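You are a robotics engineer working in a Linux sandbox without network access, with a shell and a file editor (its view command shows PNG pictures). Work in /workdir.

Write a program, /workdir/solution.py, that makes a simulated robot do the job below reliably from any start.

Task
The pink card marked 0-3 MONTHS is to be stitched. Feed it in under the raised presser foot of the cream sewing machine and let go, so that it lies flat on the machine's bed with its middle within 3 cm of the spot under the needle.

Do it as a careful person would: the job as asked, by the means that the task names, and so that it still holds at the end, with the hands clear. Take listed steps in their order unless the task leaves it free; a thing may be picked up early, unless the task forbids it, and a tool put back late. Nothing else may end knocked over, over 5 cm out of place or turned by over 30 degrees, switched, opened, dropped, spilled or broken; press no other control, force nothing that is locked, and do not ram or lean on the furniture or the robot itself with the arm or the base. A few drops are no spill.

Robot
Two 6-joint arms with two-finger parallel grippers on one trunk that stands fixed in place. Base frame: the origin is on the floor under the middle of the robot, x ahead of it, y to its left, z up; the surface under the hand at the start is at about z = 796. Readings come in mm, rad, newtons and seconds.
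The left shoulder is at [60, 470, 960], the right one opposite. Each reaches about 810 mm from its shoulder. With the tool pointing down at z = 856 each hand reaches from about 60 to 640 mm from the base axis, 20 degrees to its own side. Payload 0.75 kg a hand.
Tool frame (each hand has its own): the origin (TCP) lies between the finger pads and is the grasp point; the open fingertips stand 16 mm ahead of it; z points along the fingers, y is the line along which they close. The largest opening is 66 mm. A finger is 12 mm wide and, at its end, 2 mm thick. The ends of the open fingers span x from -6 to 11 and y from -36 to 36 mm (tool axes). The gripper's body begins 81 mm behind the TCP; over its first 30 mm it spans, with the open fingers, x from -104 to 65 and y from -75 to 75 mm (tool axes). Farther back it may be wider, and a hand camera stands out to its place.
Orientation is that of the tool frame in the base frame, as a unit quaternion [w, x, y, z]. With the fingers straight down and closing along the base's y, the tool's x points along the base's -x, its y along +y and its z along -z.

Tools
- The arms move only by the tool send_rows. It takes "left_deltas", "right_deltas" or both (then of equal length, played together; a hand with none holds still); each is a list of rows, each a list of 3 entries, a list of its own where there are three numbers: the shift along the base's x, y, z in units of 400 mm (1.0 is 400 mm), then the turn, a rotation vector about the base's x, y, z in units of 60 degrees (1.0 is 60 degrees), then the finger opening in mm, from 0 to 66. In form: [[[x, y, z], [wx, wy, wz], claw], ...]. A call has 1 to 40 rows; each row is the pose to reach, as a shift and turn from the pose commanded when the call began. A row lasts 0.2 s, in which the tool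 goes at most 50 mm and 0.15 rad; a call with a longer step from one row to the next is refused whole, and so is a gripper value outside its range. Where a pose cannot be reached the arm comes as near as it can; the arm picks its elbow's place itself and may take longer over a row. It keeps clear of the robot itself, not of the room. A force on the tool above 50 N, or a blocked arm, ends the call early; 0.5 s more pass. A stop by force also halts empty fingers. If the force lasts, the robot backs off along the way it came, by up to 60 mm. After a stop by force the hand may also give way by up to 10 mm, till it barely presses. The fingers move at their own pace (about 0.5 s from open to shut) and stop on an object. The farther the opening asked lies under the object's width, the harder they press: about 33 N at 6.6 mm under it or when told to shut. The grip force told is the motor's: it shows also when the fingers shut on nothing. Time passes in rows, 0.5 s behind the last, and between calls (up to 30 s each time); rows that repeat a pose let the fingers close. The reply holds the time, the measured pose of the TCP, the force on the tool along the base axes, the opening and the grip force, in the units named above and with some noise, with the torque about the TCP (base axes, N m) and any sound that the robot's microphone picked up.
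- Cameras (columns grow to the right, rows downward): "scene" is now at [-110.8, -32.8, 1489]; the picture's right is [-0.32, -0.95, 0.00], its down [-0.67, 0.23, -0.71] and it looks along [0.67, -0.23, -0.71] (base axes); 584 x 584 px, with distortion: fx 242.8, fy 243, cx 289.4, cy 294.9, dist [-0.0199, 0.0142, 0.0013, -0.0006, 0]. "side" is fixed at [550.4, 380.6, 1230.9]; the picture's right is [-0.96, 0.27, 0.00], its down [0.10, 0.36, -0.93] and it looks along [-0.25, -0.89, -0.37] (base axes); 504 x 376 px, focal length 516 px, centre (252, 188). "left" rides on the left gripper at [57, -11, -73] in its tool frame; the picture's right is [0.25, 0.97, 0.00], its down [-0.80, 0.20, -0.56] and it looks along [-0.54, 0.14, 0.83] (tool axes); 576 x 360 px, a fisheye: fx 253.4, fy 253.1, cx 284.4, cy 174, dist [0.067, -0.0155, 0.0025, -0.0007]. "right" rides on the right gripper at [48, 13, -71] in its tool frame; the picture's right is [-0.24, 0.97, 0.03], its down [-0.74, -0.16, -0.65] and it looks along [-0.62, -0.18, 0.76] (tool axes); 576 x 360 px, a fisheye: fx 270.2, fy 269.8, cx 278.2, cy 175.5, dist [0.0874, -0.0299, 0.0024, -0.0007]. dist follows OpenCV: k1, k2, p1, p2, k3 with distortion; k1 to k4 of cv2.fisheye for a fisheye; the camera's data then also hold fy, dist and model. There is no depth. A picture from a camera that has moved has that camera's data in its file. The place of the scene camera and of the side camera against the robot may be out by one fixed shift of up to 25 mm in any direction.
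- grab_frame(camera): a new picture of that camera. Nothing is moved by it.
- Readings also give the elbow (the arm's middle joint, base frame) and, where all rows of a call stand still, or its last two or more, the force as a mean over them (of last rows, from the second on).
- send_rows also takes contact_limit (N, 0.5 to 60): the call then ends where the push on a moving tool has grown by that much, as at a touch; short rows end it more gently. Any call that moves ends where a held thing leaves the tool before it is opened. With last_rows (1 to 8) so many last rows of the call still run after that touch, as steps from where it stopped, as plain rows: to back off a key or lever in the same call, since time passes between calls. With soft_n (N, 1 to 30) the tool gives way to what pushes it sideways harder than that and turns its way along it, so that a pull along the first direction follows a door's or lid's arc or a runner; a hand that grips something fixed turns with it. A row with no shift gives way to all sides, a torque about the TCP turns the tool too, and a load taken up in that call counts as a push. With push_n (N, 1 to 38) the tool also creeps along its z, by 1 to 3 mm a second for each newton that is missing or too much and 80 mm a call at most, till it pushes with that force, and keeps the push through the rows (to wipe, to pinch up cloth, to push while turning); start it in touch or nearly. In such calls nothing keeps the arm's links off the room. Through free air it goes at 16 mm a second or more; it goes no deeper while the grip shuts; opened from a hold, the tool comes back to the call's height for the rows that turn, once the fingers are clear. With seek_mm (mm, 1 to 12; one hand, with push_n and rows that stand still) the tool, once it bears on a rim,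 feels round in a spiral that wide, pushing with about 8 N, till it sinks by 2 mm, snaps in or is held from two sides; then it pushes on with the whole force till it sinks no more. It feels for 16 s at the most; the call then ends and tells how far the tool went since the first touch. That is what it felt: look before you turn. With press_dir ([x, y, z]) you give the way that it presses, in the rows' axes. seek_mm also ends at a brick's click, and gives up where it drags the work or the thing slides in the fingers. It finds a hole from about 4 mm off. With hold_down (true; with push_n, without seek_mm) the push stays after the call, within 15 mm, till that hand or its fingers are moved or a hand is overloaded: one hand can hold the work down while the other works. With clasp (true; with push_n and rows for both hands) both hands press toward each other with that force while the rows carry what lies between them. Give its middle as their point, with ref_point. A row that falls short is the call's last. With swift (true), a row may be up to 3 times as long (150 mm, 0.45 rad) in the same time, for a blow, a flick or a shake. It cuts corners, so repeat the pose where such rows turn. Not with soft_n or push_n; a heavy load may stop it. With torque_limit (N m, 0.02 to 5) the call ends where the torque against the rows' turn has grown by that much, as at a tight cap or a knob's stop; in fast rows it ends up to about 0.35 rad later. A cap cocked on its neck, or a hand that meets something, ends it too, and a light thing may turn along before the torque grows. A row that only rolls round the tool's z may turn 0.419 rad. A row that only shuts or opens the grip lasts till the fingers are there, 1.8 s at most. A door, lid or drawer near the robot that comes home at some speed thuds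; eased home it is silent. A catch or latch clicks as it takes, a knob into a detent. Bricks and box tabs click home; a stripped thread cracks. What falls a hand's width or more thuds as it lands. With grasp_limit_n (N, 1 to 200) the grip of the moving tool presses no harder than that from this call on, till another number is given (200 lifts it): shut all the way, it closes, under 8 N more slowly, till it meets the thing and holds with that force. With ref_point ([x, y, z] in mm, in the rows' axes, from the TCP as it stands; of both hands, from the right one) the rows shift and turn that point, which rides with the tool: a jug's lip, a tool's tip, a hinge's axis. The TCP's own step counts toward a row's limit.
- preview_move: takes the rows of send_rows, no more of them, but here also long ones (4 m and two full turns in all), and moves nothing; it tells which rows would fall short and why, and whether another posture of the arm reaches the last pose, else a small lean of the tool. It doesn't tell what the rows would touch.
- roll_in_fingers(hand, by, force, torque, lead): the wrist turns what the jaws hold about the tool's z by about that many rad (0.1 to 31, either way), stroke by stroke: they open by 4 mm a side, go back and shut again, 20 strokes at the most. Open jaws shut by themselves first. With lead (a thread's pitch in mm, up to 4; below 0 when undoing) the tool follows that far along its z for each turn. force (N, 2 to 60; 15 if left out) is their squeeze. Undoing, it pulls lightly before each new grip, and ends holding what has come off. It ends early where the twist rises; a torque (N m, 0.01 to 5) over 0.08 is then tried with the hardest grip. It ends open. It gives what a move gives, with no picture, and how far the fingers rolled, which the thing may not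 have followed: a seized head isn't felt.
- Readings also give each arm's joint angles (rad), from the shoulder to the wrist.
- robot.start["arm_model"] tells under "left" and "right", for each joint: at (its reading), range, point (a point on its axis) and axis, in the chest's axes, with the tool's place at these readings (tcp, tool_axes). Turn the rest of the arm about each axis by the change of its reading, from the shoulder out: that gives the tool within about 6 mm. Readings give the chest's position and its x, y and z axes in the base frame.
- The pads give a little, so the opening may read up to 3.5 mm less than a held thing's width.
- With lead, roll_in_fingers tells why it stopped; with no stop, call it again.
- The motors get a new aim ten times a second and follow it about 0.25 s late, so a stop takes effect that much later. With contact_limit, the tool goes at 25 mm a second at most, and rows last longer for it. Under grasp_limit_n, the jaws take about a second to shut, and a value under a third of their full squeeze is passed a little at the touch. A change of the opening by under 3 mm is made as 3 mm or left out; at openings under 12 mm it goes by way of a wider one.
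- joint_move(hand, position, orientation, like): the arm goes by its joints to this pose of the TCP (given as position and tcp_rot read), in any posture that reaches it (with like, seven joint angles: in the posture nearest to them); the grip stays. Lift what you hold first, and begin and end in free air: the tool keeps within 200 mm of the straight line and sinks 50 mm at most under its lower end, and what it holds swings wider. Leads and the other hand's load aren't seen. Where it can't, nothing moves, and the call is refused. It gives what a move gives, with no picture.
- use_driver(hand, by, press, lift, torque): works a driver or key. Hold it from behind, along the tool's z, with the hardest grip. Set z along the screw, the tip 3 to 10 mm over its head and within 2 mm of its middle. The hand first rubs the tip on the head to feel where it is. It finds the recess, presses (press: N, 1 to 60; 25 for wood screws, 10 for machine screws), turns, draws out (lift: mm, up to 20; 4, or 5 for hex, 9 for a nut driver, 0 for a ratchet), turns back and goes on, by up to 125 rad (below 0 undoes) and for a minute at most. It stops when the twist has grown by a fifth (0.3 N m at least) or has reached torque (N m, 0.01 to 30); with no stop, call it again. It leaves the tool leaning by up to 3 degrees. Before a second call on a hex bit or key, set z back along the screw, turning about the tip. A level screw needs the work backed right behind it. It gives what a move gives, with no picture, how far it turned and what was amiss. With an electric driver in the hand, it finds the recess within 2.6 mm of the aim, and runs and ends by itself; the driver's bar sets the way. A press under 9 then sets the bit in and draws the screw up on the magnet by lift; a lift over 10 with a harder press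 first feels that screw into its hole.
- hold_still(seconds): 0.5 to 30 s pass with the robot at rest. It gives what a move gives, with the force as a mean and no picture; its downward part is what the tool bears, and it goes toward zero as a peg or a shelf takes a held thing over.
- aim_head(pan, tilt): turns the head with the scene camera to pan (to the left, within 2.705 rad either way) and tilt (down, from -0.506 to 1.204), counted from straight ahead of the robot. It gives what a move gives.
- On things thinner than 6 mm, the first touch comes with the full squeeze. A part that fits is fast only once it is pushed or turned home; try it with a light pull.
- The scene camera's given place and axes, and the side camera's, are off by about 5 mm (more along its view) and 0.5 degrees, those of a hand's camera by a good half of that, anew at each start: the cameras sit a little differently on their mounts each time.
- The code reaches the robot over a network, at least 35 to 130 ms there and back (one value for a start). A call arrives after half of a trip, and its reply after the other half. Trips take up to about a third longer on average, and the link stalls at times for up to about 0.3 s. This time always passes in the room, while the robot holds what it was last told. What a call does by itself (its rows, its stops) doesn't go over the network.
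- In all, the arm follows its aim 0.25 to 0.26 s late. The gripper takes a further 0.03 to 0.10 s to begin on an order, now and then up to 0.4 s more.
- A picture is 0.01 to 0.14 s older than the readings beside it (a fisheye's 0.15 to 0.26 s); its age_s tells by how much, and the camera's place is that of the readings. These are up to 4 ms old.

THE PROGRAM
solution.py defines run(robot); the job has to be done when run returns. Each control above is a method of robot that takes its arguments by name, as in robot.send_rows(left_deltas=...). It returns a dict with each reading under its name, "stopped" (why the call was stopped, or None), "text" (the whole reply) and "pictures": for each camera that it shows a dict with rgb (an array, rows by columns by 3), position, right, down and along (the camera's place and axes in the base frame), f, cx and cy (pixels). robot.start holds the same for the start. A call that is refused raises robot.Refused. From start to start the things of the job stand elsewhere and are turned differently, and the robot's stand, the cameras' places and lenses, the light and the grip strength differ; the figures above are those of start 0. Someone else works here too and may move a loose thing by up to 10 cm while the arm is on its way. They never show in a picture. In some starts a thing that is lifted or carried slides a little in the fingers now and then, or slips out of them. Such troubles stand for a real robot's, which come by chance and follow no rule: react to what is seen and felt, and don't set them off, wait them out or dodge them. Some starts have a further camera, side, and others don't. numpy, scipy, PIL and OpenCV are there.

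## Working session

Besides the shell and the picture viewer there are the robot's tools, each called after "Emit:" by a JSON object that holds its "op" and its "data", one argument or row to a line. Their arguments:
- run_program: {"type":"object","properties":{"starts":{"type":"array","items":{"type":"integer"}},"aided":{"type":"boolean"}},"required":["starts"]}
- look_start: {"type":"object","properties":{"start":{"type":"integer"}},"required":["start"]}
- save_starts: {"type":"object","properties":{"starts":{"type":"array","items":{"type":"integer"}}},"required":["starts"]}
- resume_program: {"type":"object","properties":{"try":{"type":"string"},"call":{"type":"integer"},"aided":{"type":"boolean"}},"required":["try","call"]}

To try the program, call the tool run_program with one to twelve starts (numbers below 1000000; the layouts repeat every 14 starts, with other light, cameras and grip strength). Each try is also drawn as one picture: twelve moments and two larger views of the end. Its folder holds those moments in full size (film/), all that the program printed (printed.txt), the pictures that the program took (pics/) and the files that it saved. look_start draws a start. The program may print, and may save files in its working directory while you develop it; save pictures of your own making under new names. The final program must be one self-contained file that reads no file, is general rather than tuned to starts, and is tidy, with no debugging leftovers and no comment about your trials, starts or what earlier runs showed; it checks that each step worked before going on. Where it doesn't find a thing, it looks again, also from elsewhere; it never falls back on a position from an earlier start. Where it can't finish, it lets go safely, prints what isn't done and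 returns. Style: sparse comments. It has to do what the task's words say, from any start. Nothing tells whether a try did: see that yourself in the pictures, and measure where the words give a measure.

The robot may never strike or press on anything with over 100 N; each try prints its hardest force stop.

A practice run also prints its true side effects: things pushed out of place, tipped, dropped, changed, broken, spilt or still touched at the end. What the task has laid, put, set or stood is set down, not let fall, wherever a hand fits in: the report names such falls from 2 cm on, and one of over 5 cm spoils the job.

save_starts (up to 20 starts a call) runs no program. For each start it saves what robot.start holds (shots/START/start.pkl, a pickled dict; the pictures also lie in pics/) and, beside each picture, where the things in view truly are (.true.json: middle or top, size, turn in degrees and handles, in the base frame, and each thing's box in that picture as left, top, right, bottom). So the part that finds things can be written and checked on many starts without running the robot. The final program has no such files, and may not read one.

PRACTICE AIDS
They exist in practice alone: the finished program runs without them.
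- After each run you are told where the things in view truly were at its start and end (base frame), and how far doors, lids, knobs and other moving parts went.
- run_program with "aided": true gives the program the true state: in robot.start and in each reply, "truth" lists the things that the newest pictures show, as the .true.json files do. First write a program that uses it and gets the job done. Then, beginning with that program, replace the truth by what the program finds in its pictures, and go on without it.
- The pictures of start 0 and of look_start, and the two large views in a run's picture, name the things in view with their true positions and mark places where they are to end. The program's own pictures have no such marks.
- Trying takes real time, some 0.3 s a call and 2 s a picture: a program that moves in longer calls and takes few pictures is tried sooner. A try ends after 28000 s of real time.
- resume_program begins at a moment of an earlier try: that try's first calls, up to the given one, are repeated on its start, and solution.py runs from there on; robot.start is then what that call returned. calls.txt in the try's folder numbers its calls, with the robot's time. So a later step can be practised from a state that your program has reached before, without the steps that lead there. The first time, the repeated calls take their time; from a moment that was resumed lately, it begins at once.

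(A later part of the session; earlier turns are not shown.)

View /workdir/m1.png

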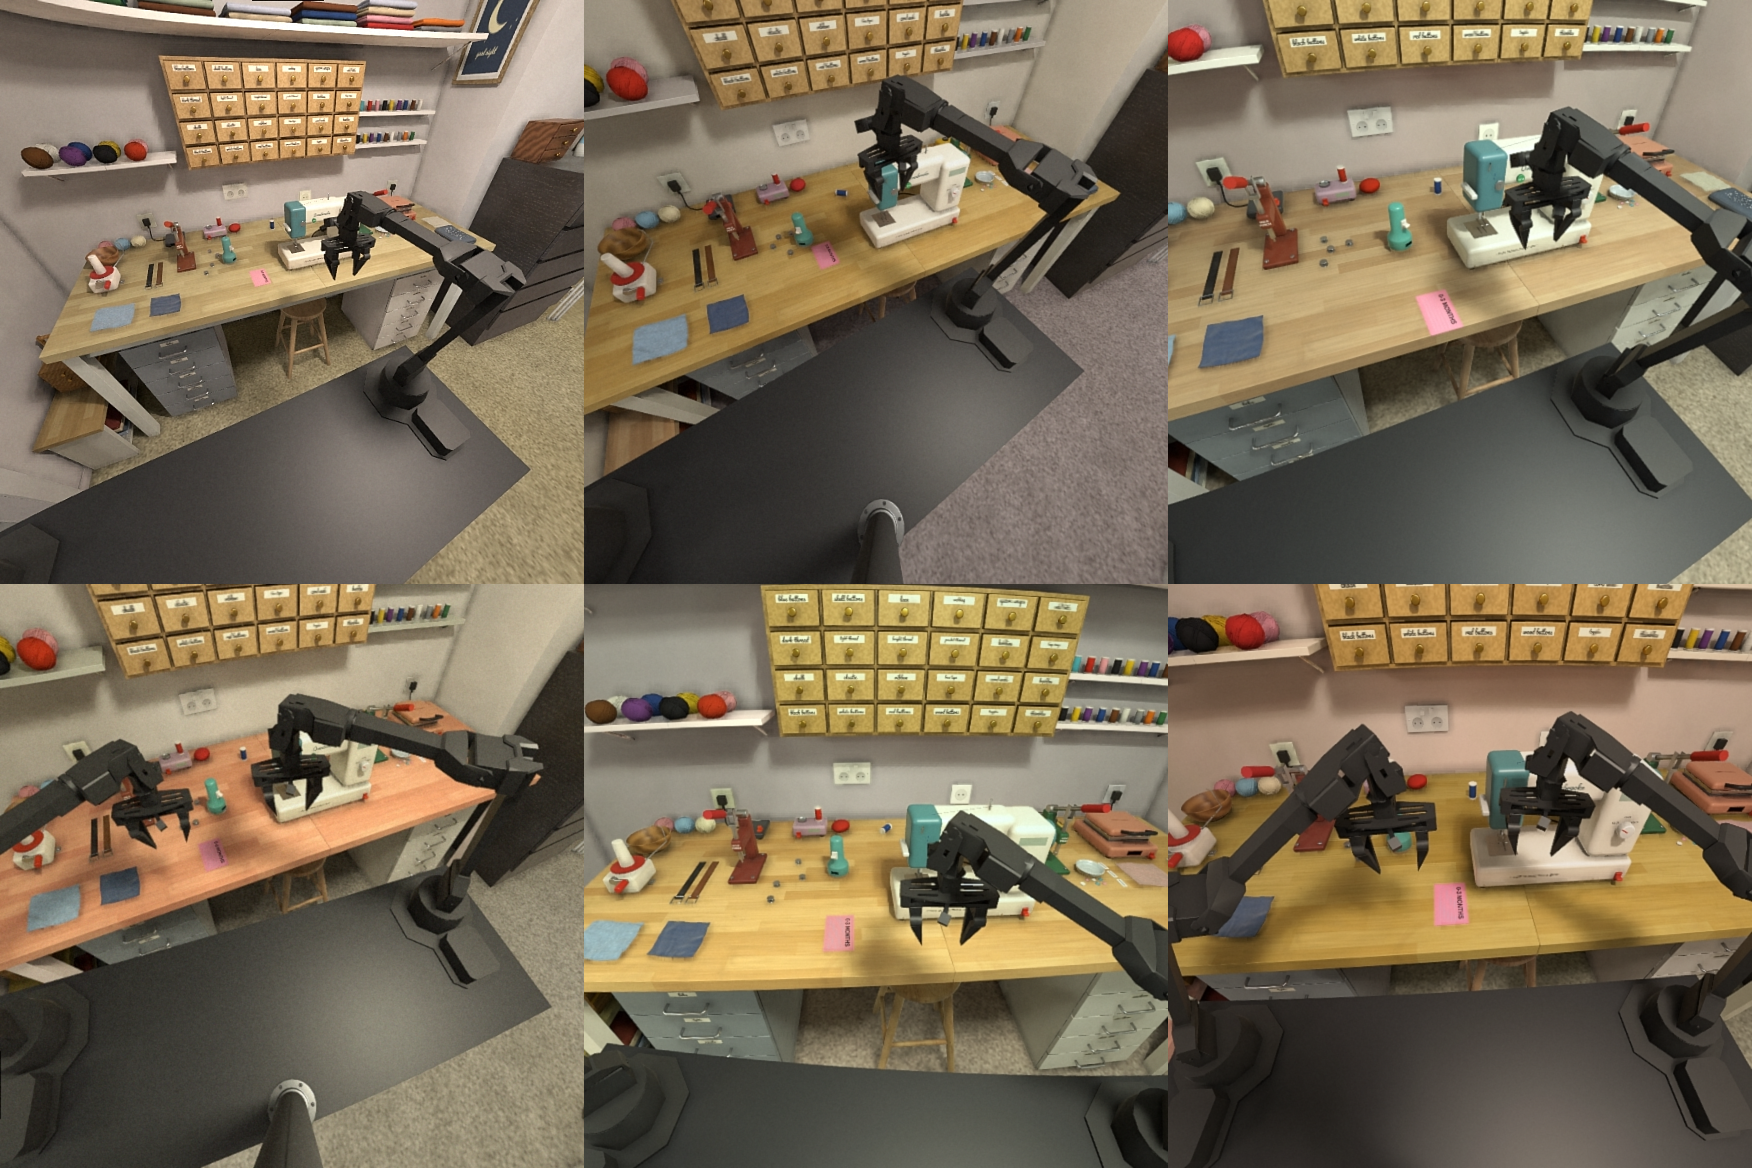

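View /workdir/m2.png

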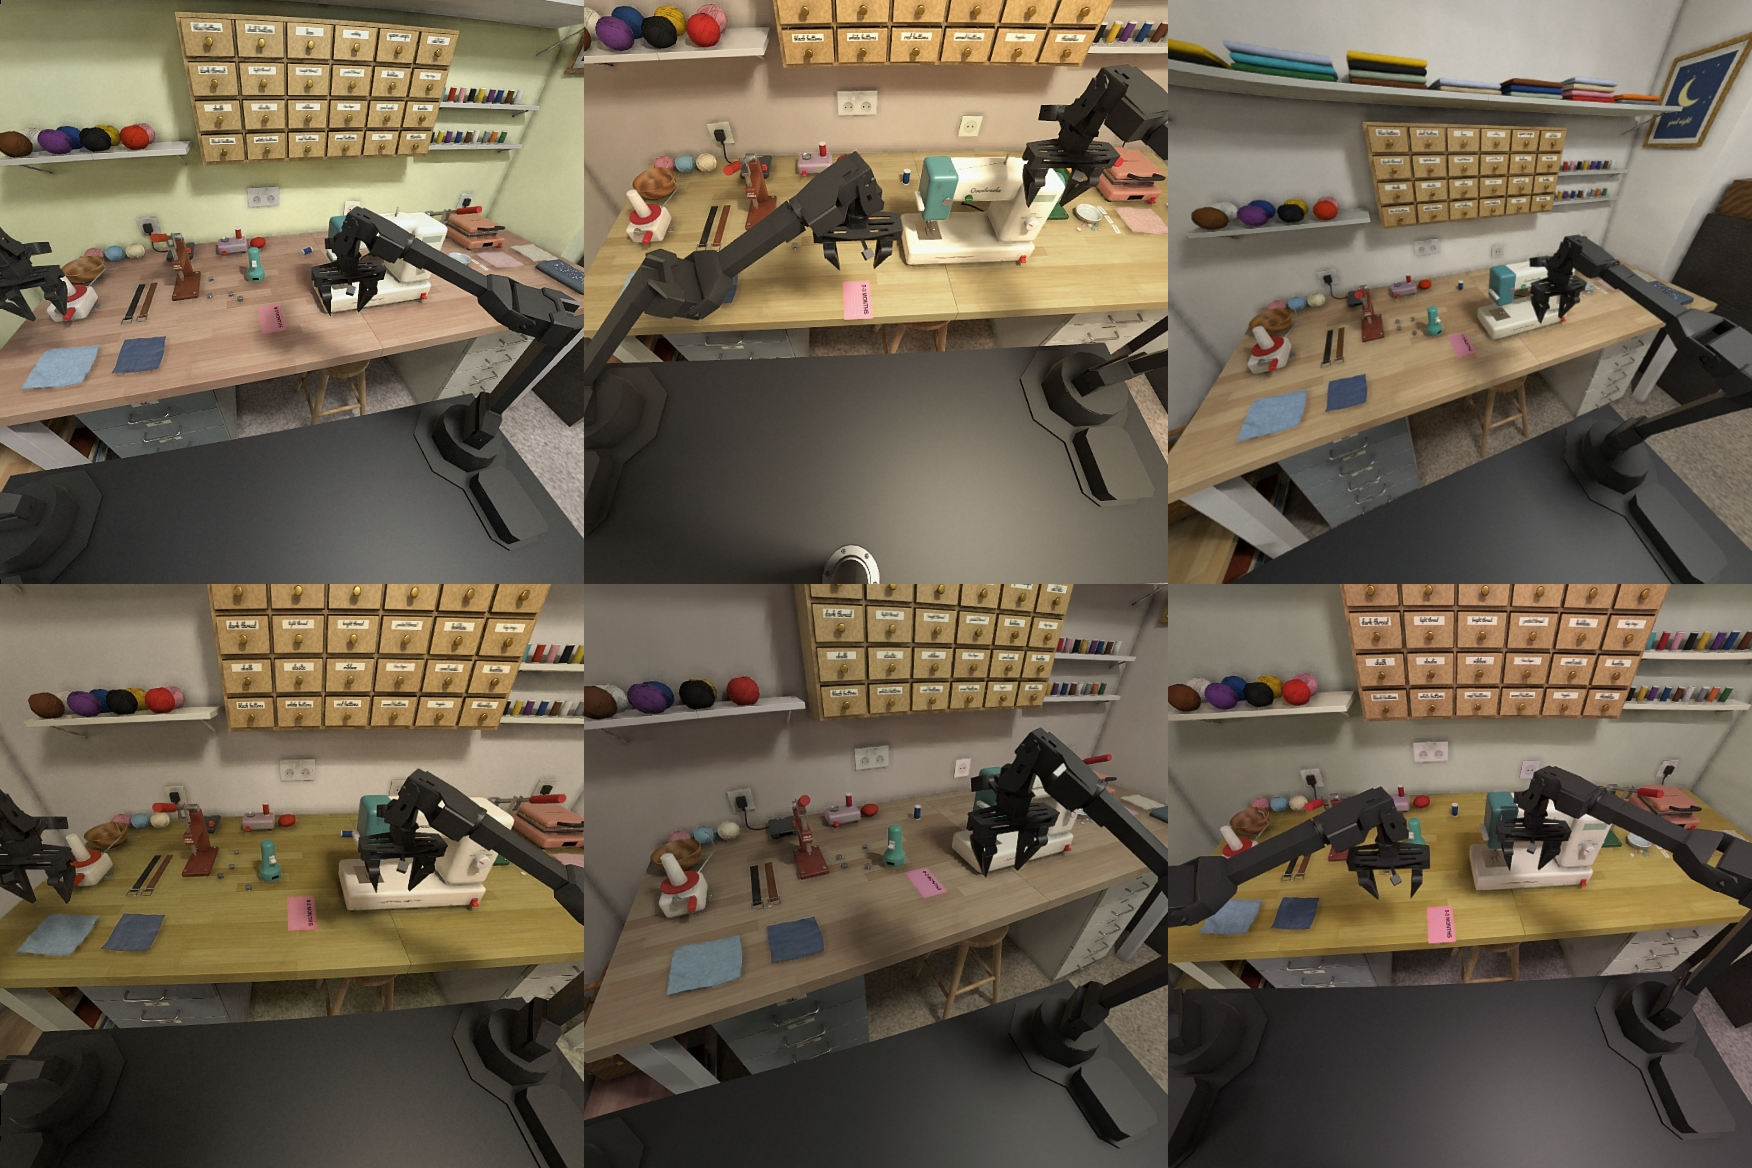

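```bash
cd /workdir && python3 -c "
import cv2,numpy as np
ims=[cv2.imread(f'shots/{n}/pics/000_right.png') for n in [3,5,6,7,10,12]]
cv2.imwrite('m1.png',np.vstack([np.hstack(ims[:3]),np.hstack(ims[3:])]))
ims=[cv2.imread(f'shots/{n}/pics/000_side.png') for n in [0,3,5,6,7,10]]
cv2.imwrite('m3.png',np.vstack([np.hstack(ims[:3]),np.hstack(ims[3:])]))
"
```

```text
(no output)
```

View /workdir/m1.png

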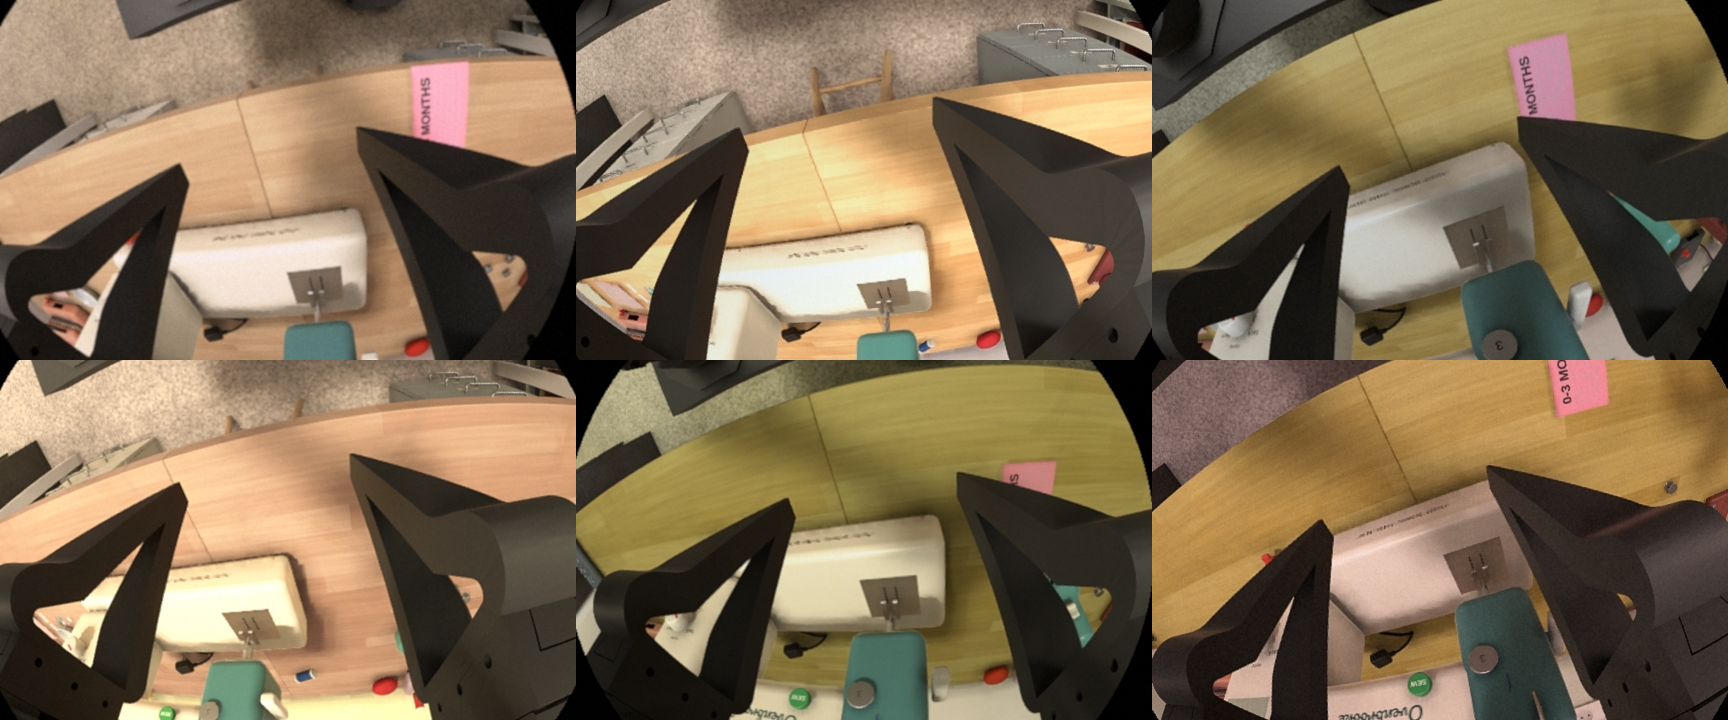

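View /workdir/m3.png

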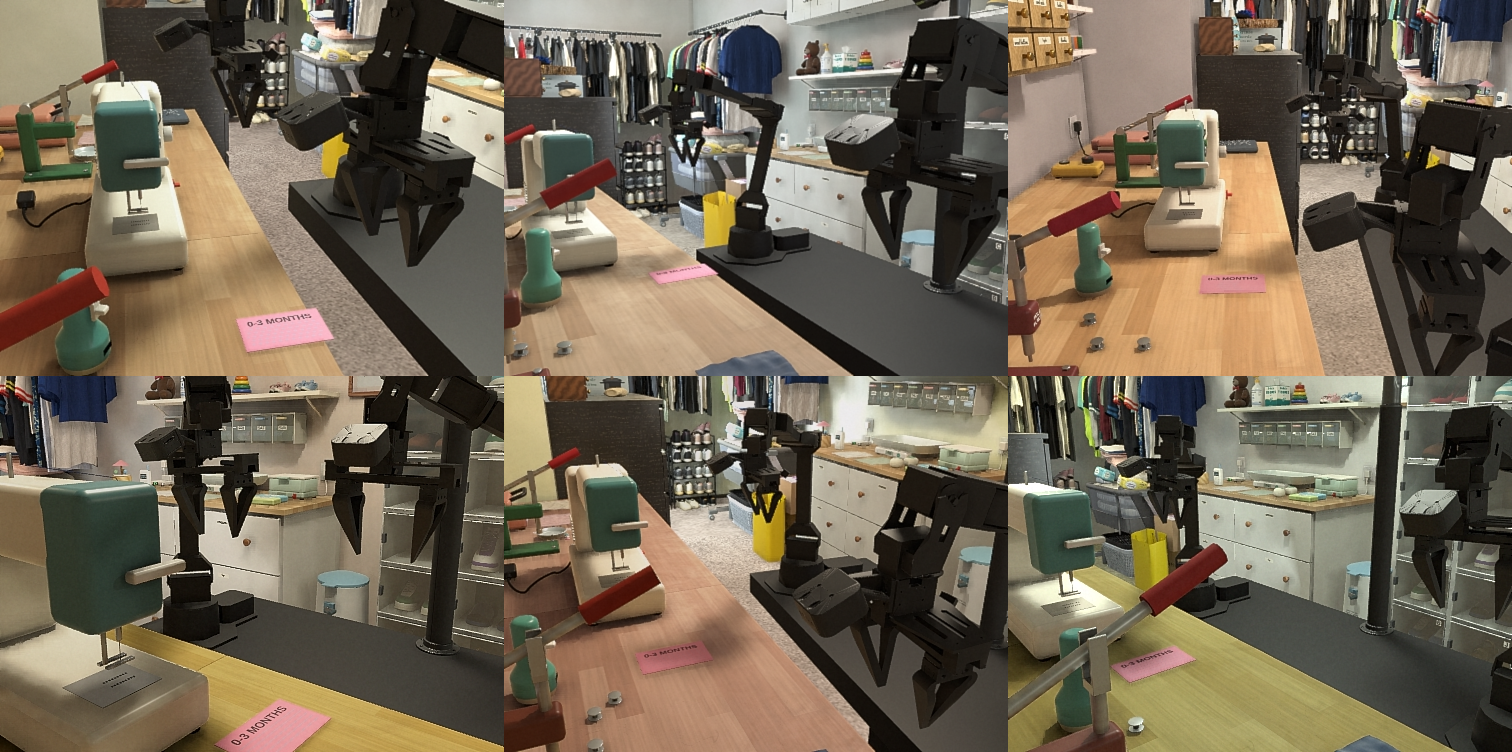

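Emit:
{"op": "look_start", "data": {
  "start": 6
}}

```text
t: 0.0
left_position: [277.7, 86.1, 1150.0]
left_tcp_rot: [-0.003, 0.001, 1.0, 0.005]
left_force: [-0.5, 2.2, -1.1]
left_wrist_torque: [-0.02, 0.01, -0.02]
left_width: 66.0
left_finger_force: 0.0
left_joint angles: [1.054, 0.431, 0.0, 0.646, 0.0, 2.077, 1.052]
left_elbow: [149.0, 314.0, 1208.0]
right_position: [308.6, -173.9, 1150.4]
right_tcp_rot: [-0.004, 0.0, 1.0, -0.005]
right_force: [-1.7, -1.1, -1.0]
right_wrist_torque: [0.06, -0.05, -0.02]
right_width: 66.0
right_finger_force: 0.1
right_joint angles: [0.873, 0.164, 0.0, 1.054, 0.002, 1.936, 0.871]
right_elbow: [129.0, -387.9, 1245.9]
chest position: [0.2, -0.1, 960.0]
chest axes: [[1.0, -0.0003, 0.0], [0.0003, 1.0, 0.0], [0.0, 0.0, 1.0]]
head pan, tilt: [-0.066, 0.833]
pictures: runs/002_start6/pics/000_scene.png, runs/002_start6/pics/000_right.png, runs/002_start6/pics/000_left.png, runs/002_start6/pics/000_side.png
```

```bash
cd /workdir && mkdir -p dev && cat > dev/cam.py <<'E'
import numpy as np, cv2, pickle, json, glob
def K(p): return np.array([[p['f'],0,p['cx']],[0,p.get('fy',p['f']),p['cy']],[0,0,1.]])
def Rcam(p): return np.array([p['right'],p['down'],p['along']],float).T
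def rays_cam(p,uv):
    uv=np.asarray(uv,float).reshape(-1,1,2)
    if p.get('model')=='fisheye':
        m=(uv[:,0]-[p['cx'],p['cy']])/[p['f'],p['fy']]
        td=np.linalg.norm(m,axis=1); k=np.asarray(p['dist']); t=td.copy()
        for _ in range(10):
            t2=t*t
            t-=(t*(1+t2*(k[0]+t2*(k[1]+t2*(k[2]+t2*k[3]))))-td)/(1+t2*(3*k[0]+t2*(5*k[1]+t2*(7*k[2]+9*t2*k[3]))))
        return np.c_[m/np.maximum(td,1e-9)[:,None]*np.sin(t)[:,None],np.cos(t)]
    m=cv2.undistortPoints(uv,K(p),np.asarray(p.get('dist',np.zeros(5)),float))[:,0]
    r=np.c_[m,np.ones(len(m))]; return r/np.linalg.norm(r,axis=1)[:,None]
def proj_cam(p,X):
    X=np.asarray(X,float).reshape(-1,3)
    if p.get('model')=='fisheye':
        r=np.hypot(X[:,0],X[:,1]); t=np.arctan2(r,X[:,2]); k=p['dist']; t2=t*t
        td=t*(1+t2*(k[0]+t2*(k[1]+t2*(k[2]+t2*k[3]))))
        return X[:,:2]*(td/np.maximum(r,1e-9))[:,None]*[p['f'],p['fy']]+[p['cx'],p['cy']]
    return cv2.projectPoints(X,np.zeros(3),np.zeros(3),K(p),np.asarray(p.get('dist',np.zeros(5)),float))[0][:,0]
def proj(p,X): return proj_cam(p,(np.asarray(X,float).reshape(-1,3)-p['position'])@Rcam(p))
def onz(p,uv,z):
    d=rays_cam(p,uv)@Rcam(p).T; o=np.asarray(p['position'],float)
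    return o+d*((z-o[2])/d[:,2])[:,None]
def load(n):
    s=pickle.load(open(f'/workdir/shots/{n}/start.pkl','rb')); T={}
    for f in glob.glob(f'/workdir/shots/{n}/pics/*.true.json'):
        for t in json.load(open(f))['things']: T[t['name']]=t
    return s,T
E
cd dev && python3 -c "
from cam import *
s,T=load(1);p=s['pictures']['scene']
print(onz(p,[[407,346],[528,468],[0,547],[200,445]],833))
print('edge',onz(p,[[42,358],[250,310],[430,264]],839))
s,T=load(0);p=s['pictures']['side']
print(onz(p,[[289,182],[504,376]],833),onz(p,[[289,182]],813))
for z in (833,793,773,753): print(z,proj(p,[[170,-590,z],[170,-100,z]]))
print(onz(p,[[298,305],[350,376]],796))
im=cv2.imread('../shots/6/pics/000_side.png')
a=cv2.resize(im[220:360,20:220],None,fx=4,fy=4,interpolation=cv2.INTER_CUBIC)
im=cv2.imread('../shots/0/pics/000_side.png')
b=cv2.resize((255*(im[10:290,260:500]/255.)**.5).astype('uint8'),None,fx=2,fy=2,interpolation=cv2.INTER_CUBIC)
cv2.imwrite('../m1.png',np.hstack([a,b]))
"
```

```text
[[ 190.23352836 -602.78592905  833.        ]
 [-215.49136833 -599.77249906  833.        ]
 [ 162.29205395  460.10372493  833.        ]
 [ 176.2796728    87.35872316  833.        ]]
edge [[  663.02017741   522.70086167   839.        ]
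 [  585.77438758  -176.96740274   839.        ]
 [  517.44793087 -1067.78542574   839.        ]]
[[ 190.6821313  -593.31095926  833.        ]
 [ 164.35690585   26.01587324  833.        ]] [[ 172.60131357 -642.2635081   813.        ]]
833 [[298.58040991 181.57824287]
 [431.75427409 311.02725767]]
793 [[297.96882961 198.71151181]
 [427.89218502 336.28309781]]
773 [[297.66902252 207.11053242]
 [426.02271288 348.5083699 ]]
753 [[297.37310076 215.40070668]
 [424.19256222 360.4765021 ]]
[[ 312.71428683 -210.77142429  796.        ]
 [ 304.6582673   -57.09726251  796.        ]]
```

View /workdir/m1.png

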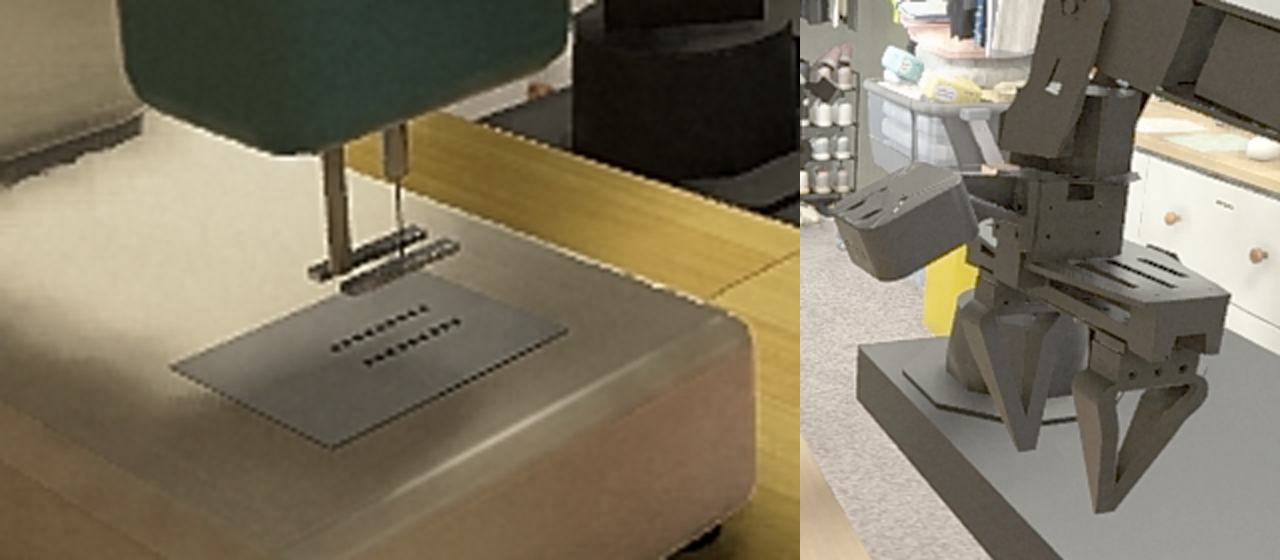

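View /workdir/runs/002_start6/pics/000_side.png

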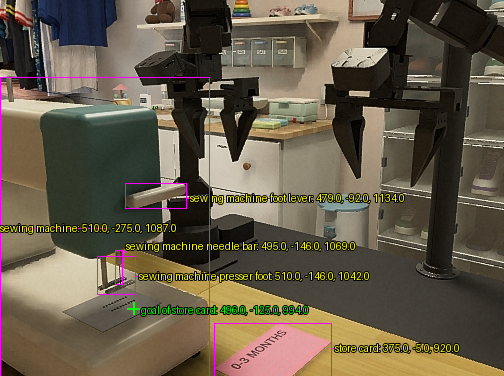

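```bash
cd /workdir/dev && python3 -c "
from cam import *
s,T=load(6);p=s['pictures']['side']
for k in T:
    if 'sewing' in k: print(T[k])
uv=np.array([[171,368],[333,447],[569,329],[418,270]])/4+[20,220]-.375
print(onz(p,uv,994),onz(p,uv,994).mean(0))
uv=np.array([[333,350],[428,307],[365,364],[461,320]])/4+[20,220]-.375
print(onz(p,uv,994),onz(p,uv,994).mean(0))
print((proj(p,[[495,-146,994],[495,-146,1019],[495,-146,1069],[510,-146,1019]])-[20,220]+.375)*4)
"
```

```text
{'name': 'sewing machine bed', 'top': [497.0, -168.0, 994.0], 'size': [183.0, 151.0], 'yaw': -89.0}
{'name': 'sewing machine sew button', 'centre': [456.0, -223.0, 1158.0], 'handles': [[452.0, -223.0, 1158.0]], 'moves': 'slides', 'axis': [1.0, 0.02, 0.0], 'now': -0.0, 'shut_open': [0.0, 3.0]}
{'name': 'sewing machine foot lever', 'centre': [479.0, -92.0, 1134.0], 'handles': [[453.0, -92.0, 1134.0]], 'moves': 'turns', 'axis': [0.02, -1.0, 0.0], 'pivot': [507.0, -92.0, 1134.0], 'now': 0.1, 'shut_open': [0.0, 50.0]}
{'name': 'sewing machine needle bar', 'centre': [495.0, -146.0, 1069.0], 'moves': 'slides', 'axis': [0.0, 0.0, -1.0], 'now': 1.0, 'shut_open': [0.0, 29.0]}
{'name': 'sewing machine presser foot', 'centre': [510.0, -146.0, 1042.0], 'moves': 'slides', 'axis': [0.0, 0.0, -1.0], 'now': 0.0, 'shut_open': [0.0, 25.0]}
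{'name': 'sewing machine', 'centre': [510.0, -275.0, 1087.0], 'size': [410.0, 183.0, 338.0], 'yaw': -89.0, 'tilt': 0, 'foot_top_z': [918.0, 1256.0], 'box': [-38, 73, 152, 318]}
{'name': 'sewing machine stitch dial', 'centre': [425.0, -420.0, 1091.0], 'handles': [[420.0, -420.0, 1091.0]], 'moves': 'turns', 'axis': [1.0, 0.02, 0.0], 'pivot': [437.0, -419.0, 1091.0], 'now': 0.0, 'shut_open': [0.0, 120.0]}
{'name': 'sewing machine power switch', 'centre': [413.0, -450.0, 949.0], 'handles': [[404.0, -450.0, 949.0]], 'moves': 'slides', 'axis': [0.0, 0.0, 1.0], 'now': -0.0, 'shut_open': [0.0, 15.0], 'box': [-38, 98, -28, 114]}
[[ 570.49454042 -156.52291408  994.        ]
 [ 568.11239772  -84.09145088  994.        ]
 [ 483.82991086  -86.1816661   994.        ]
 [ 486.32063518 -153.48366429  994.        ]] [ 527.18937105 -120.06992384  994.        ]
[[ 535.23757942 -129.63792845  994.        ]
 [ 500.6678769  -130.31834163  994.        ]
 [ 534.6784781  -115.3946903   994.        ]
 [ 499.973943   -115.72351812  994.        ]] [ 517.63946935 -122.76861962  994.        ]
[[410.64254648 286.22952966]
 [405.51400443 211.11957777]
 [394.94663417  56.35538456]
 [364.77306195 227.05628192]]
```

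```bash
cd /workdir && cat > dev/base.py <<'E'
import pickle
import numpy as np, cv2
from scipy.spatial.transform import Rotation as Rot
UP=np.array([0,0,1.])
def rotq(q): return Rot.from_quat([q[1],q[2],q[3],q[0]]).as_matrix()
def tool_rot(yaw,pitch,roll=0.):
    """deg; roll 0: fingers close level, camera box on top"""
    base=np.array([[0,0,1.],[0,1,0],[-1,0,0]])
    return Rot.from_euler('ZYX',[yaw,pitch,roll],degrees=True).as_matrix()@base
class R_:
    def __init__(s,robot):
        s.r=robot; s.last=robot.start; s.log=[]; s.T={}
        s.note(robot.start)
    def note(s,rep):
        for t in rep.get('truth') or []:
            if isinstance(t,dict): s.T[t['name']]=t
        if 'right_position' in rep: s.last=rep
        return rep
    def pose(s,h): return np.array(s.last[h+'_position']),rotq(s.last[h+'_tcp_rot'])
    def shift(s,h,d,w=(0,0,0),width=66,step=40,turn=.14,hold=0,**kw):
        d=np.array(d,float);w=np.array(w,float)
        n=int(max(1,np.ceil(np.linalg.norm(d)/step),np.ceil(np.linalg.norm(w)/turn)))
        rows=[[list(d*min(1,(i+1)/n)/400),list(w*min(1,(i+1)/n)/(np.pi/3)),width] for i in range(n+hold)]
        return s.note(s.r.send_rows(**{h+'_deltas':rows},**kw))
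    def go(s,h,p,R,width=66,fix=1,**kw):
        for i in range(1+fix):
            p0,R0=s.pose(h)
            rep=s.shift(h,np.array(p)-p0,Rot.from_matrix(R@R0.T).as_rotvec(),width,**kw)
            p0,R0=s.pose(h)
            print(' go',h,np.round(p),'err',np.round(p0-p,1),np.round(np.degrees(Rot.from_matrix(R0@R.T).as_rotvec()),1),'F',rep[h+'_force'],rep['stopped'])
            if rep['stopped']: break
        return rep
    def shot(s,cam):
        rep=s.r.grab_frame(camera=cam); s.note(rep)
        s.log.append(dict(cam=cam,pic=rep['pictures'][cam],state={k:v for k,v in s.last.items() if k!='pictures'},T=dict(s.T)))
        return rep
    def save(s): pickle.dump(s.log,open('log.pkl','wb'))
E
cat > dev/e1.py <<'E'
def run(robot):
    r=R_(robot)
    print(type(robot.start.get('truth')))
    c=np.array(r.T['store card']['centre'])
    rep=r.go('left',[300,300,1080],tool_rot(0,90))
    print(rep['text'],list(rep),list(rep['pictures']))
    rep=r.shot('scene'); print(rep['text'],list(rep))
    for d,y,p,ro in [((-20,0,200),0,90,0),((-60,0,120),0,90,0),((-60,-60,120),45,90,0),((-60,0,70),0,90,0),((-40,-60,90),50,60,0),((-40,-60,120),50,60,-45),((-40,-60,120),50,60,-90),((-60,-90,110),50,35,-90),((-40,-60,120),50,60,0),((-40,-60,120),50,60,90),((-60,-90,110),50,35,90)]:
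        r.go('right',c+d,tool_rot(y,p,ro))
        print(r.last['right_joint angles'])
        r.shot('right')
    r.shot('side');r.shot('scene')
    r.save()
    p0,R0=r.pose('right')
    for y,p,ro in [(0,30,90),(0,45,90),(30,45,90),(60,30,90),(60,30,-90),(90,20,90),(90,20,-90),(90,30,90),(90,30,-90)]:
        try:
            rep=robot.preview_move(right_deltas=[[list((np.array([285,-176,800])-p0)/400),list(Rot.from_matrix(tool_rot(y,p,ro)@R0.T).as_rotvec()/(np.pi/3)),30]])
            print(y,p,ro,{k:v for k,v in rep.items() if k not in('pictures','truth')})
        except robot.Refused as e: print('ref',e)
E
cat dev/base.py dev/e1.py > solution.py
```

```text
(no output)
```

Emit:
{"op": "run_program", "data": {
  "starts": [0],
  "aided": true
}}

```text
start 0: the program ran to its end; ended at 35 s after 47 calls; force stops 0; side effects: none; picture: runs/003_start0/film.png
truly, at the start (base frame, mm): store card middle [335.0, -176.0, 797.0], turned 177.0 degrees; sewing machine bed top [499.0, -446.0, 861.0], turned -93.0 degrees; sewing machine foot lever middle [488.0, -380.0, 982.0], turned to 0.1 degrees (shut 0.0, open 50.0); sewing machine needle bar middle [498.0, -427.0, 926.0], slid to 1.0 (shut 0.0, open 25.0); sewing machine presser foot middle [512.0, -428.0, 903.0], slid to 0.0 (shut 0.0, open 21.0); sewing machine middle [504.0, -539.0, 942.0], turned -93.0 degrees; denim patch middle [423.0, 160.0, 797.0], its own corners [[486.0, 212.0, 797.0], [376.0, 219.0, 801.0], [363.0, 110.0, 797.0], [473.0, 103.0, 797.0]], 100% lying open; sewing machine stitch dial middle [423.0, -658.0, 945.0], turned to 0.0 degrees (shut 0.0, open 120.0); fabric shaver power switch middle [571.0, -175.0, 875.0], slid to -0.0 (shut 0.0, open 13.0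); bobbin middle [577.0, -31.0, 801.0], turned 147.0 degrees; belt punch lever middle [647.0, 59.0, 1013.0], turned to -0.0 degrees (shut 0.0, open 32.0); bobbin middle [575.0, -105.0, 801.0], turned 131.0 degrees; fabric shaver middle [594.0, -186.0, 859.0], turned -117.0 degrees; sewing machine power switch middle [411.0, -684.0, 822.0], slid to -0.0 (shut 0.0, open 13.0); belt punch ram middle [675.0, 58.0, 934.0], slid to -0.0 (shut 0.0, open 35.0); bobbin middle [665.0, -122.0, 801.0], turned -166.0 degrees
truly, at the end (base frame, mm): store card middle [335.0, -176.0, 797.0], turned 177.0 degrees; sewing machine bed top [499.0, -446.0, 861.0], turned -93.0 degrees; sewing machine foot lever middle [488.0, -380.0, 982.0], turned to 0.1 degrees (shut 0.0, open 50.0); sewing machine needle bar middle [498.0, -427.0, 926.0], slid to 1.0 (shut 0.0, open 25.0); sewing machine presser foot middle [512.0, -428.0, 903.0], slid to 0.0 (shut 0.0, open 21.0); fabric shaver power switch middle [571.0, -175.0, 875.0], slid to -0.0 (shut 0.0, open 13.0); sewing machine sew button middle [461.0, -491.0, 1003.0], slid to -0.0 (shut 0.0, open 3.0); blue bib middle [432.0, 346.0, 797.0], its own corners [[500.0, 411.0, 797.0], [381.0, 420.0, 797.0], [367.0, 283.0, 797.0], [486.0, 275.0, 798.0]], 100% lying open; fabric shaver middle [594.0, -186.0, 859.0], turned -117.0 degrees; denim patch middle [423.0, 160.0, 797.0], its own corners [[486.0, 212.0, 797.0], [376.0, 219.0, 801.0], [363.0, 110.0, 797.0], [473.0, 103.0, 797.0]], 100% lying open; bobbin middle [575.0, -105.0, 801.0], turned 131.0 degrees; yarn winder crank middle [589.0, 373.0, 852.0], turned to -0.0 degrees (shut 0.0, open 360.0); sewing machine middle [504.0, -539.0, 942.0], turned -93.0 degrees; bobbin middle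 [577.0, -31.0, 801.0], turned 147.0 degrees; bobbin middle [665.0, -122.0, 801.0], turned -166.0 degrees; belt punch lever middle [647.0, 59.0, 1013.0], turned to -0.0 degrees (shut 0.0, open 32.0)
truly, parts that move: sewing machine foot lever turns from 0 (shut) to 50 (open) degrees: 0.1 at the start, 0.1 to 0.1 on the way, 0.1 at the end; sewing machine needle bar slides from 0 (shut) to 25 (open) mm: 1 at the start, 1 to 1 on the way, 1 at the end; sewing machine presser foot slides from 0 (shut) to 21 (open) mm: 0 at the start, 0 to 0 on the way, 0 at the end; sewing machine stitch dial turns from 0 (shut) to 120 (open) degrees: 0 at the start, 0 to 0 on the way, 0 at the end; fabric shaver power switch slides from 0 (shut) to 13 (open) mm: -0 at the start, -0 to -0 on the way, -0 at the end; belt punch lever turns from 0 (shut) to 32 (open) degrees: -0 at the start, -0 to -0 on the way, -0 at the end; sewing machine power switch slides from 0 (shut) to 13 (open) mm: -0 at the start, -0 to -0 on the way, -0 at the end; belt punch ram slides from 0 (shut) to 35 (open) mm: -0 at the start, -0 to -0 on the way, -0 at the end
ort by 125.0 mm and 0.82 rad; no clear posture reaches the last pose from here; it does with the tool turned by [0.0, 0.262, 0.0] rad about the base axes)", 'right hand would fall short': "row 1 (row 1: the arm can't take that pose from this posture; short by 125.0 mm and 0.82 rad; no clear posture reaches the last pose from here; it does with the tool turned by [0.0, 0.262, 0.0] rad about the base axes)"}
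30 45 90 {'stopped': None, 'text': "right hand would fall short: row 1 (row 1: the arm can't take that pose from this posture; short by 119.0 mm and 0.314 rad; no clear posture reaches the last pose from here; it does with the tool turned by [-0.122, 0.227, 0.0] rad about the base axes)", 'right hand would fall short': "row 1 (row 1: the arm can't take that pose from this posture; short by 119.0 mm and 0.314 rad; no clear posture reaches the last pose from here; it does with the tool turned by [-0.122, 0.227, 0.0] rad about the base axes)"}
60 30 90 {'stopped': None, 'text': "right hand would fall short: row 1 (row 1: the arm can't take that pose from this posture; short by 129.0 mm and 0.332 rad; another posture of the arm reaches the last pose)", 'right hand would fall short': "row 1 (row 1: the arm can't take that pose from this posture; short by 129.0 mm and 0.332 rad; another posture of the arm reaches the last pose)"}
60 30 -90 {'stopped': None, 'text': "right hand would fall short: row 1 (row 1: the arm would meet the robot's body; short by 48.0 mm and 1.082 rad; another posture of the arm reaches the last pose)", 'right hand would fall short': "row 1 (row 1: the arm would meet the robot's body; short by 48.0 mm and 1.082 rad; another posture of the arm reaches the last pose)"}
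90 20 90 {'stopped': None, 'text': 'every row is in reach', 'every row is in reach': ''}
90 20 -90 {'stopped': None, 'text': "right hand would fall short: row 1 (row 1: the arm would meet the robot's body; short by 7.0 mm and 0.14 rad; no clear posture reaches the last pose from here; it does with the tool turned by [-0.262, 0.0, 0.0] rad about the base axes)", 'right hand would fall short': "row 1 (row 1: the arm would meet the robot's body; short by 7.0 mm and 0.14 rad; no clear posture reaches the last pose from here; it does with the tool turned by [-0.262, 0.0, 0.0] rad about the base axes)"}
90 30 90 {'stopped': None, 'text': 'every row is in reach', 'every row is in reach': ''}
90 30 -90 {'stopped': None, 'text': 'every row is in reach', 'every row is in reach': ''}
```

```bash
cd /workdir; ls runs/003_start0; cut -c1-260 runs/003_start0/printed.txt | head -90; python3 -c "
import pickle,cv2,numpy as np
L=pickle.load(open('runs/003_start0/log.pkl','rb'))
ims=[l['pic']['rgb'][...,::-1] for l in L if l['cam']=='right']
ims.append(cv2.resize(L[-2]['pic']['rgb'][...,::-1],(576,360)))
cv2.imwrite('m1.png',np.vstack([np.hstack(ims[i:i+3]) for i in (0,3,6,9)]))
"
```

```text
calls.txt
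film
film.png
log.pkl
pics
printed.txt
solution.py
<class 'list'>
 go left [ 300  300 1080] err [ 0.4 -4.3  6.2] [-0.5  0.   0.1] F [10.9, -9.3, 4.8] None
 go left [ 300  300 1080] err [-1.6  0.6  0.8] [ 0.1  0.6 -0.1] F [9.8, -8.9, 8.0] None
t: 3.2
left_position: [298.4, 300.6, 1080.8]
left_tcp_rot: [-0.005, 0.001, 1.0, 0.001]
left_force: [9.8, -8.9, 8.0]
left_wrist_torque: [0.22, 0.41, 0.02]
left_width: 66.0
left_finger_force: 0.0
left_joint angles: [0.614, -0.213, 0.0, 1.733, 0.005, 1.63, 0.613]
left_elbow: [56.2, 472.9, 1266.1]
right_position: [349.4, -366.0, 1054.7]
right_tcp_rot: [-0.003, -0.001, 1.0, 0.0]
right_force: [-2.4, 0.0, -3.9]
right_wrist_torque: [0.05, -0.39, -0.01]
right_width: 66.0
right_finger_force: 0.0
right_joint angles: [0.344, -0.166, 0.0, 1.775, 0.002, 1.541, 0.342]
right_elbow: [69.1, -466.9, 1266.1]
left joints allow a turn about the tool's z of: [3.665, -2.443]
chest position: [-0.0, 0.1, 960.2]
chest axes: [[1.0, 0.0, 0.0], [0.0, 1.0, 0.0], [0.0, 0.0, 1.0]]
head pan, tilt: [-0.328, 0.784] ['stopped', 'text', 't', 'left_position', 'left_tcp_rot', 'left_force', 'left_wrist_torque', 'left_width', 'left_finger_force', 'left_joint angles', 'left_elbow', 'right_position', 'right_tcp_rot', 'right_force', 'right_wrist_to
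taken ['stopped', 'text', 'taken', 'truth', 'pictures']
 go right [ 315. -176.  997.] err [-1.5 -6.8  1.6] [-0.6  0.2 -0. ] F [-9.8, -11.5, -3.5] None
 go right [ 315. -176.  997.] err [-0.2  0.6  0.3] [-0.1 -0.2  0.2] F [-6.4, -10.2, -2.2] None
[0.859, 0.117, 0.0, 1.634, -0.003, 1.389, 0.855]
 go right [ 275. -176.  917.] err [-0.2  6.4  2.8] [ 0.7 -0.6  0. ] F [0.4, 2.0, 6.5] None
 go right [ 275. -176.  917.] err [-2.1  1.8 -2.1] [ 0.2 -0.3 -0.2] F [1.5, 3.4, 3.9] None
[0.948, 0.122, 0.0, 1.918, -0.002, 1.096, 0.951]
 go right [ 275. -236.  917.] err [ 1.3 -2.4 -8.1] [-1.5  1.5 -0.3] F [10.4, 12.3, -0.2] None
 go right [ 275. -236.  917.] err [ 1.9 -1.2  0.2] [-0.1  0.2  0.1] F [11.4, 11.2, 0.0] None
[0.819, -0.014, 0.0, 2.084, 0.002, 1.075, 0.03]
 go right [ 275. -176.  867.] err [-1.9 -4.2  5.8] [-1.  -1.5  0.3] F [-6.5, -10.9, 1.9] None
 go right [ 275. -176.  867.] err [-0.9  1.3  0.4] [ 0.1 -0.1 -0.3] F [-8.9, -10.9, 2.1] None
[0.944, 0.208, 0.0, 1.983, 0.0, 0.949, 0.948]
 go right [ 295. -236.  887.] err [ 2.   3.7 -6.8] [-0.6  1.5  0.8] F [9.5, 10.2, -5.1] None
 go right [ 295. -236.  887.] err [ 1.4 -1.   1.1] [ 0.3  0.  -0.5] F [11.4, 9.9, -4.2] None
[0.737, -0.154, 0.0, 2.475, 0.23, 0.305, -0.33]
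 go right [ 295. -236.  917.] err [-5.8 -1.8 -4.7] [0.3 1.4 1. ] F [-0.4, 2.9, -12.3] None
 go right [ 295. -236.  917.] err [ 2.4 -0.2  2.1] [-0.2 -0.1  0.1] F [0.0, -2.9, -8.9] None
[0.742, -0.232, 0.0, 2.419, 0.147, 0.438, -1.035]
 go right [ 295. -236.  917.] err [-0.3  2.3  2.6] [0.9 0.9 0.6] F [1.9, 3.7, -4.6] None
 go right [ 295. -236.  917.] err [2.5 0.2 2.7] [0.4 0.2 0.3] F [8.9, 6.5, 0.3] None
[0.731, -0.232, 0.0, 2.417, 0.183, 0.442, -1.861]
 go right [ 275. -266.  907.] err [10.3 17.5  6.2] [-8.6  7.1  0.3] F [9.9, 8.6, -0.3] None
 go right [ 275. -266.  907.] err [ 9.1 15.2  7.5] [-7.8  6.1  0.1] F [10.6, 8.1, 0.7] None
[0.698, -0.34, 0.0, 2.672, 1.337, 0.122, -3.035]
 go right [ 295. -236.  917.] err [-3.4 -4.2  1.1] [-1.5 -0.4 -0.6] F [-8.1, -9.8, -2.4] None
 go right [ 295. -236.  917.] err [-0.9 -0.2 -0.6] [-0.1  0.3  0. ] F [-8.5, -5.8, 2.1] None
[0.747, -0.23, 0.0, 2.428, 0.154, 0.436, -0.248]
 go right [ 295. -236.  917.] err [1.1 1.  0.4] [-0.8  0.2 -0.4] F [-4.9, -4.4, 2.4] None
 go right [ 295. -236.  917.] err [2.3 2.8 1.1] [-0.  -0.3  0.1] F [2.5, 4.3, 5.3] None
[0.75, -0.225, 0.0, 2.417, 0.141, 0.426, 1.333]
 go right [ 275. -266.  907.] err [ 9.2 14.   2. ] [-9.2  8.   0.2] F [9.9, 10.3, 0.5] None
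 go right [ 275. -266.  907.] err [ 8.5 12.8  1.6] [-8.3  7.4  0.1] F [9.9, 9.1, 0.4] None
[0.682, -0.323, 0.0, 2.674, 1.318, 0.141, 0.12]
0 30 90 {'stopped': None, 'text': "right hand would fall short: row 1 (row 1: the arm can't take that pose from this posture; short by 130.0 mm and 0.89 rad; no clear posture reaches the last pose from here; it does with the tool turned by [0.0, 0.524, 0.0] ra
0 45 90 {'stopped': None, 'text': "right hand would fall short: row 1 (row 1: the arm can't take that pose from this posture; short by 125.0 mm and 0.82 rad; no clear posture reaches the last pose from here; it does with the tool turned by [0.0, 0.262, 0.0] ra
30 45 90 {'stopped': None, 'text': "right hand would fall short: row 1 (row 1: the arm can't take that pose from this posture; short by 119.0 mm and 0.314 rad; no clear posture reaches the last pose from here; it does with the tool turned by [-0.122, 0.227, 0.
60 30 90 {'stopped': None, 'text': "right hand would fall short: row 1 (row 1: the arm can't take that pose from this posture; short by 129.0 mm and 0.332 rad; another posture of the arm reaches the last pose)", 'right hand would fall short': "row 1 (row 1: th
60 30 -90 {'stopped': None, 'text': "right hand would fall short: row 1 (row 1: the arm would meet the robot's body; short by 48.0 mm and 1.082 rad; another posture of the arm reaches the last pose)", 'right hand would fall short': "row 1 (row 1: the arm would
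90 20 90 {'stopped': None, 'text': 'every row is in reach', 'every row is in reach': ''}
90 20 -90 {'stopped': None, 'text': "right hand would fall short: row 1 (row 1: the arm would meet the robot's body; short by 7.0 mm and 0.14 rad; no clear posture reaches the last pose from here; it does with the tool turned by [-0.262, 0.0, 0.0] rad about th
90 30 90 {'stopped': None, 'text': 'every row is in reach', 'every row is in reach': ''}
90 30 -90 {'stopped': None, 'text': 'every row is in reach', 'every row is in reach': ''}
```

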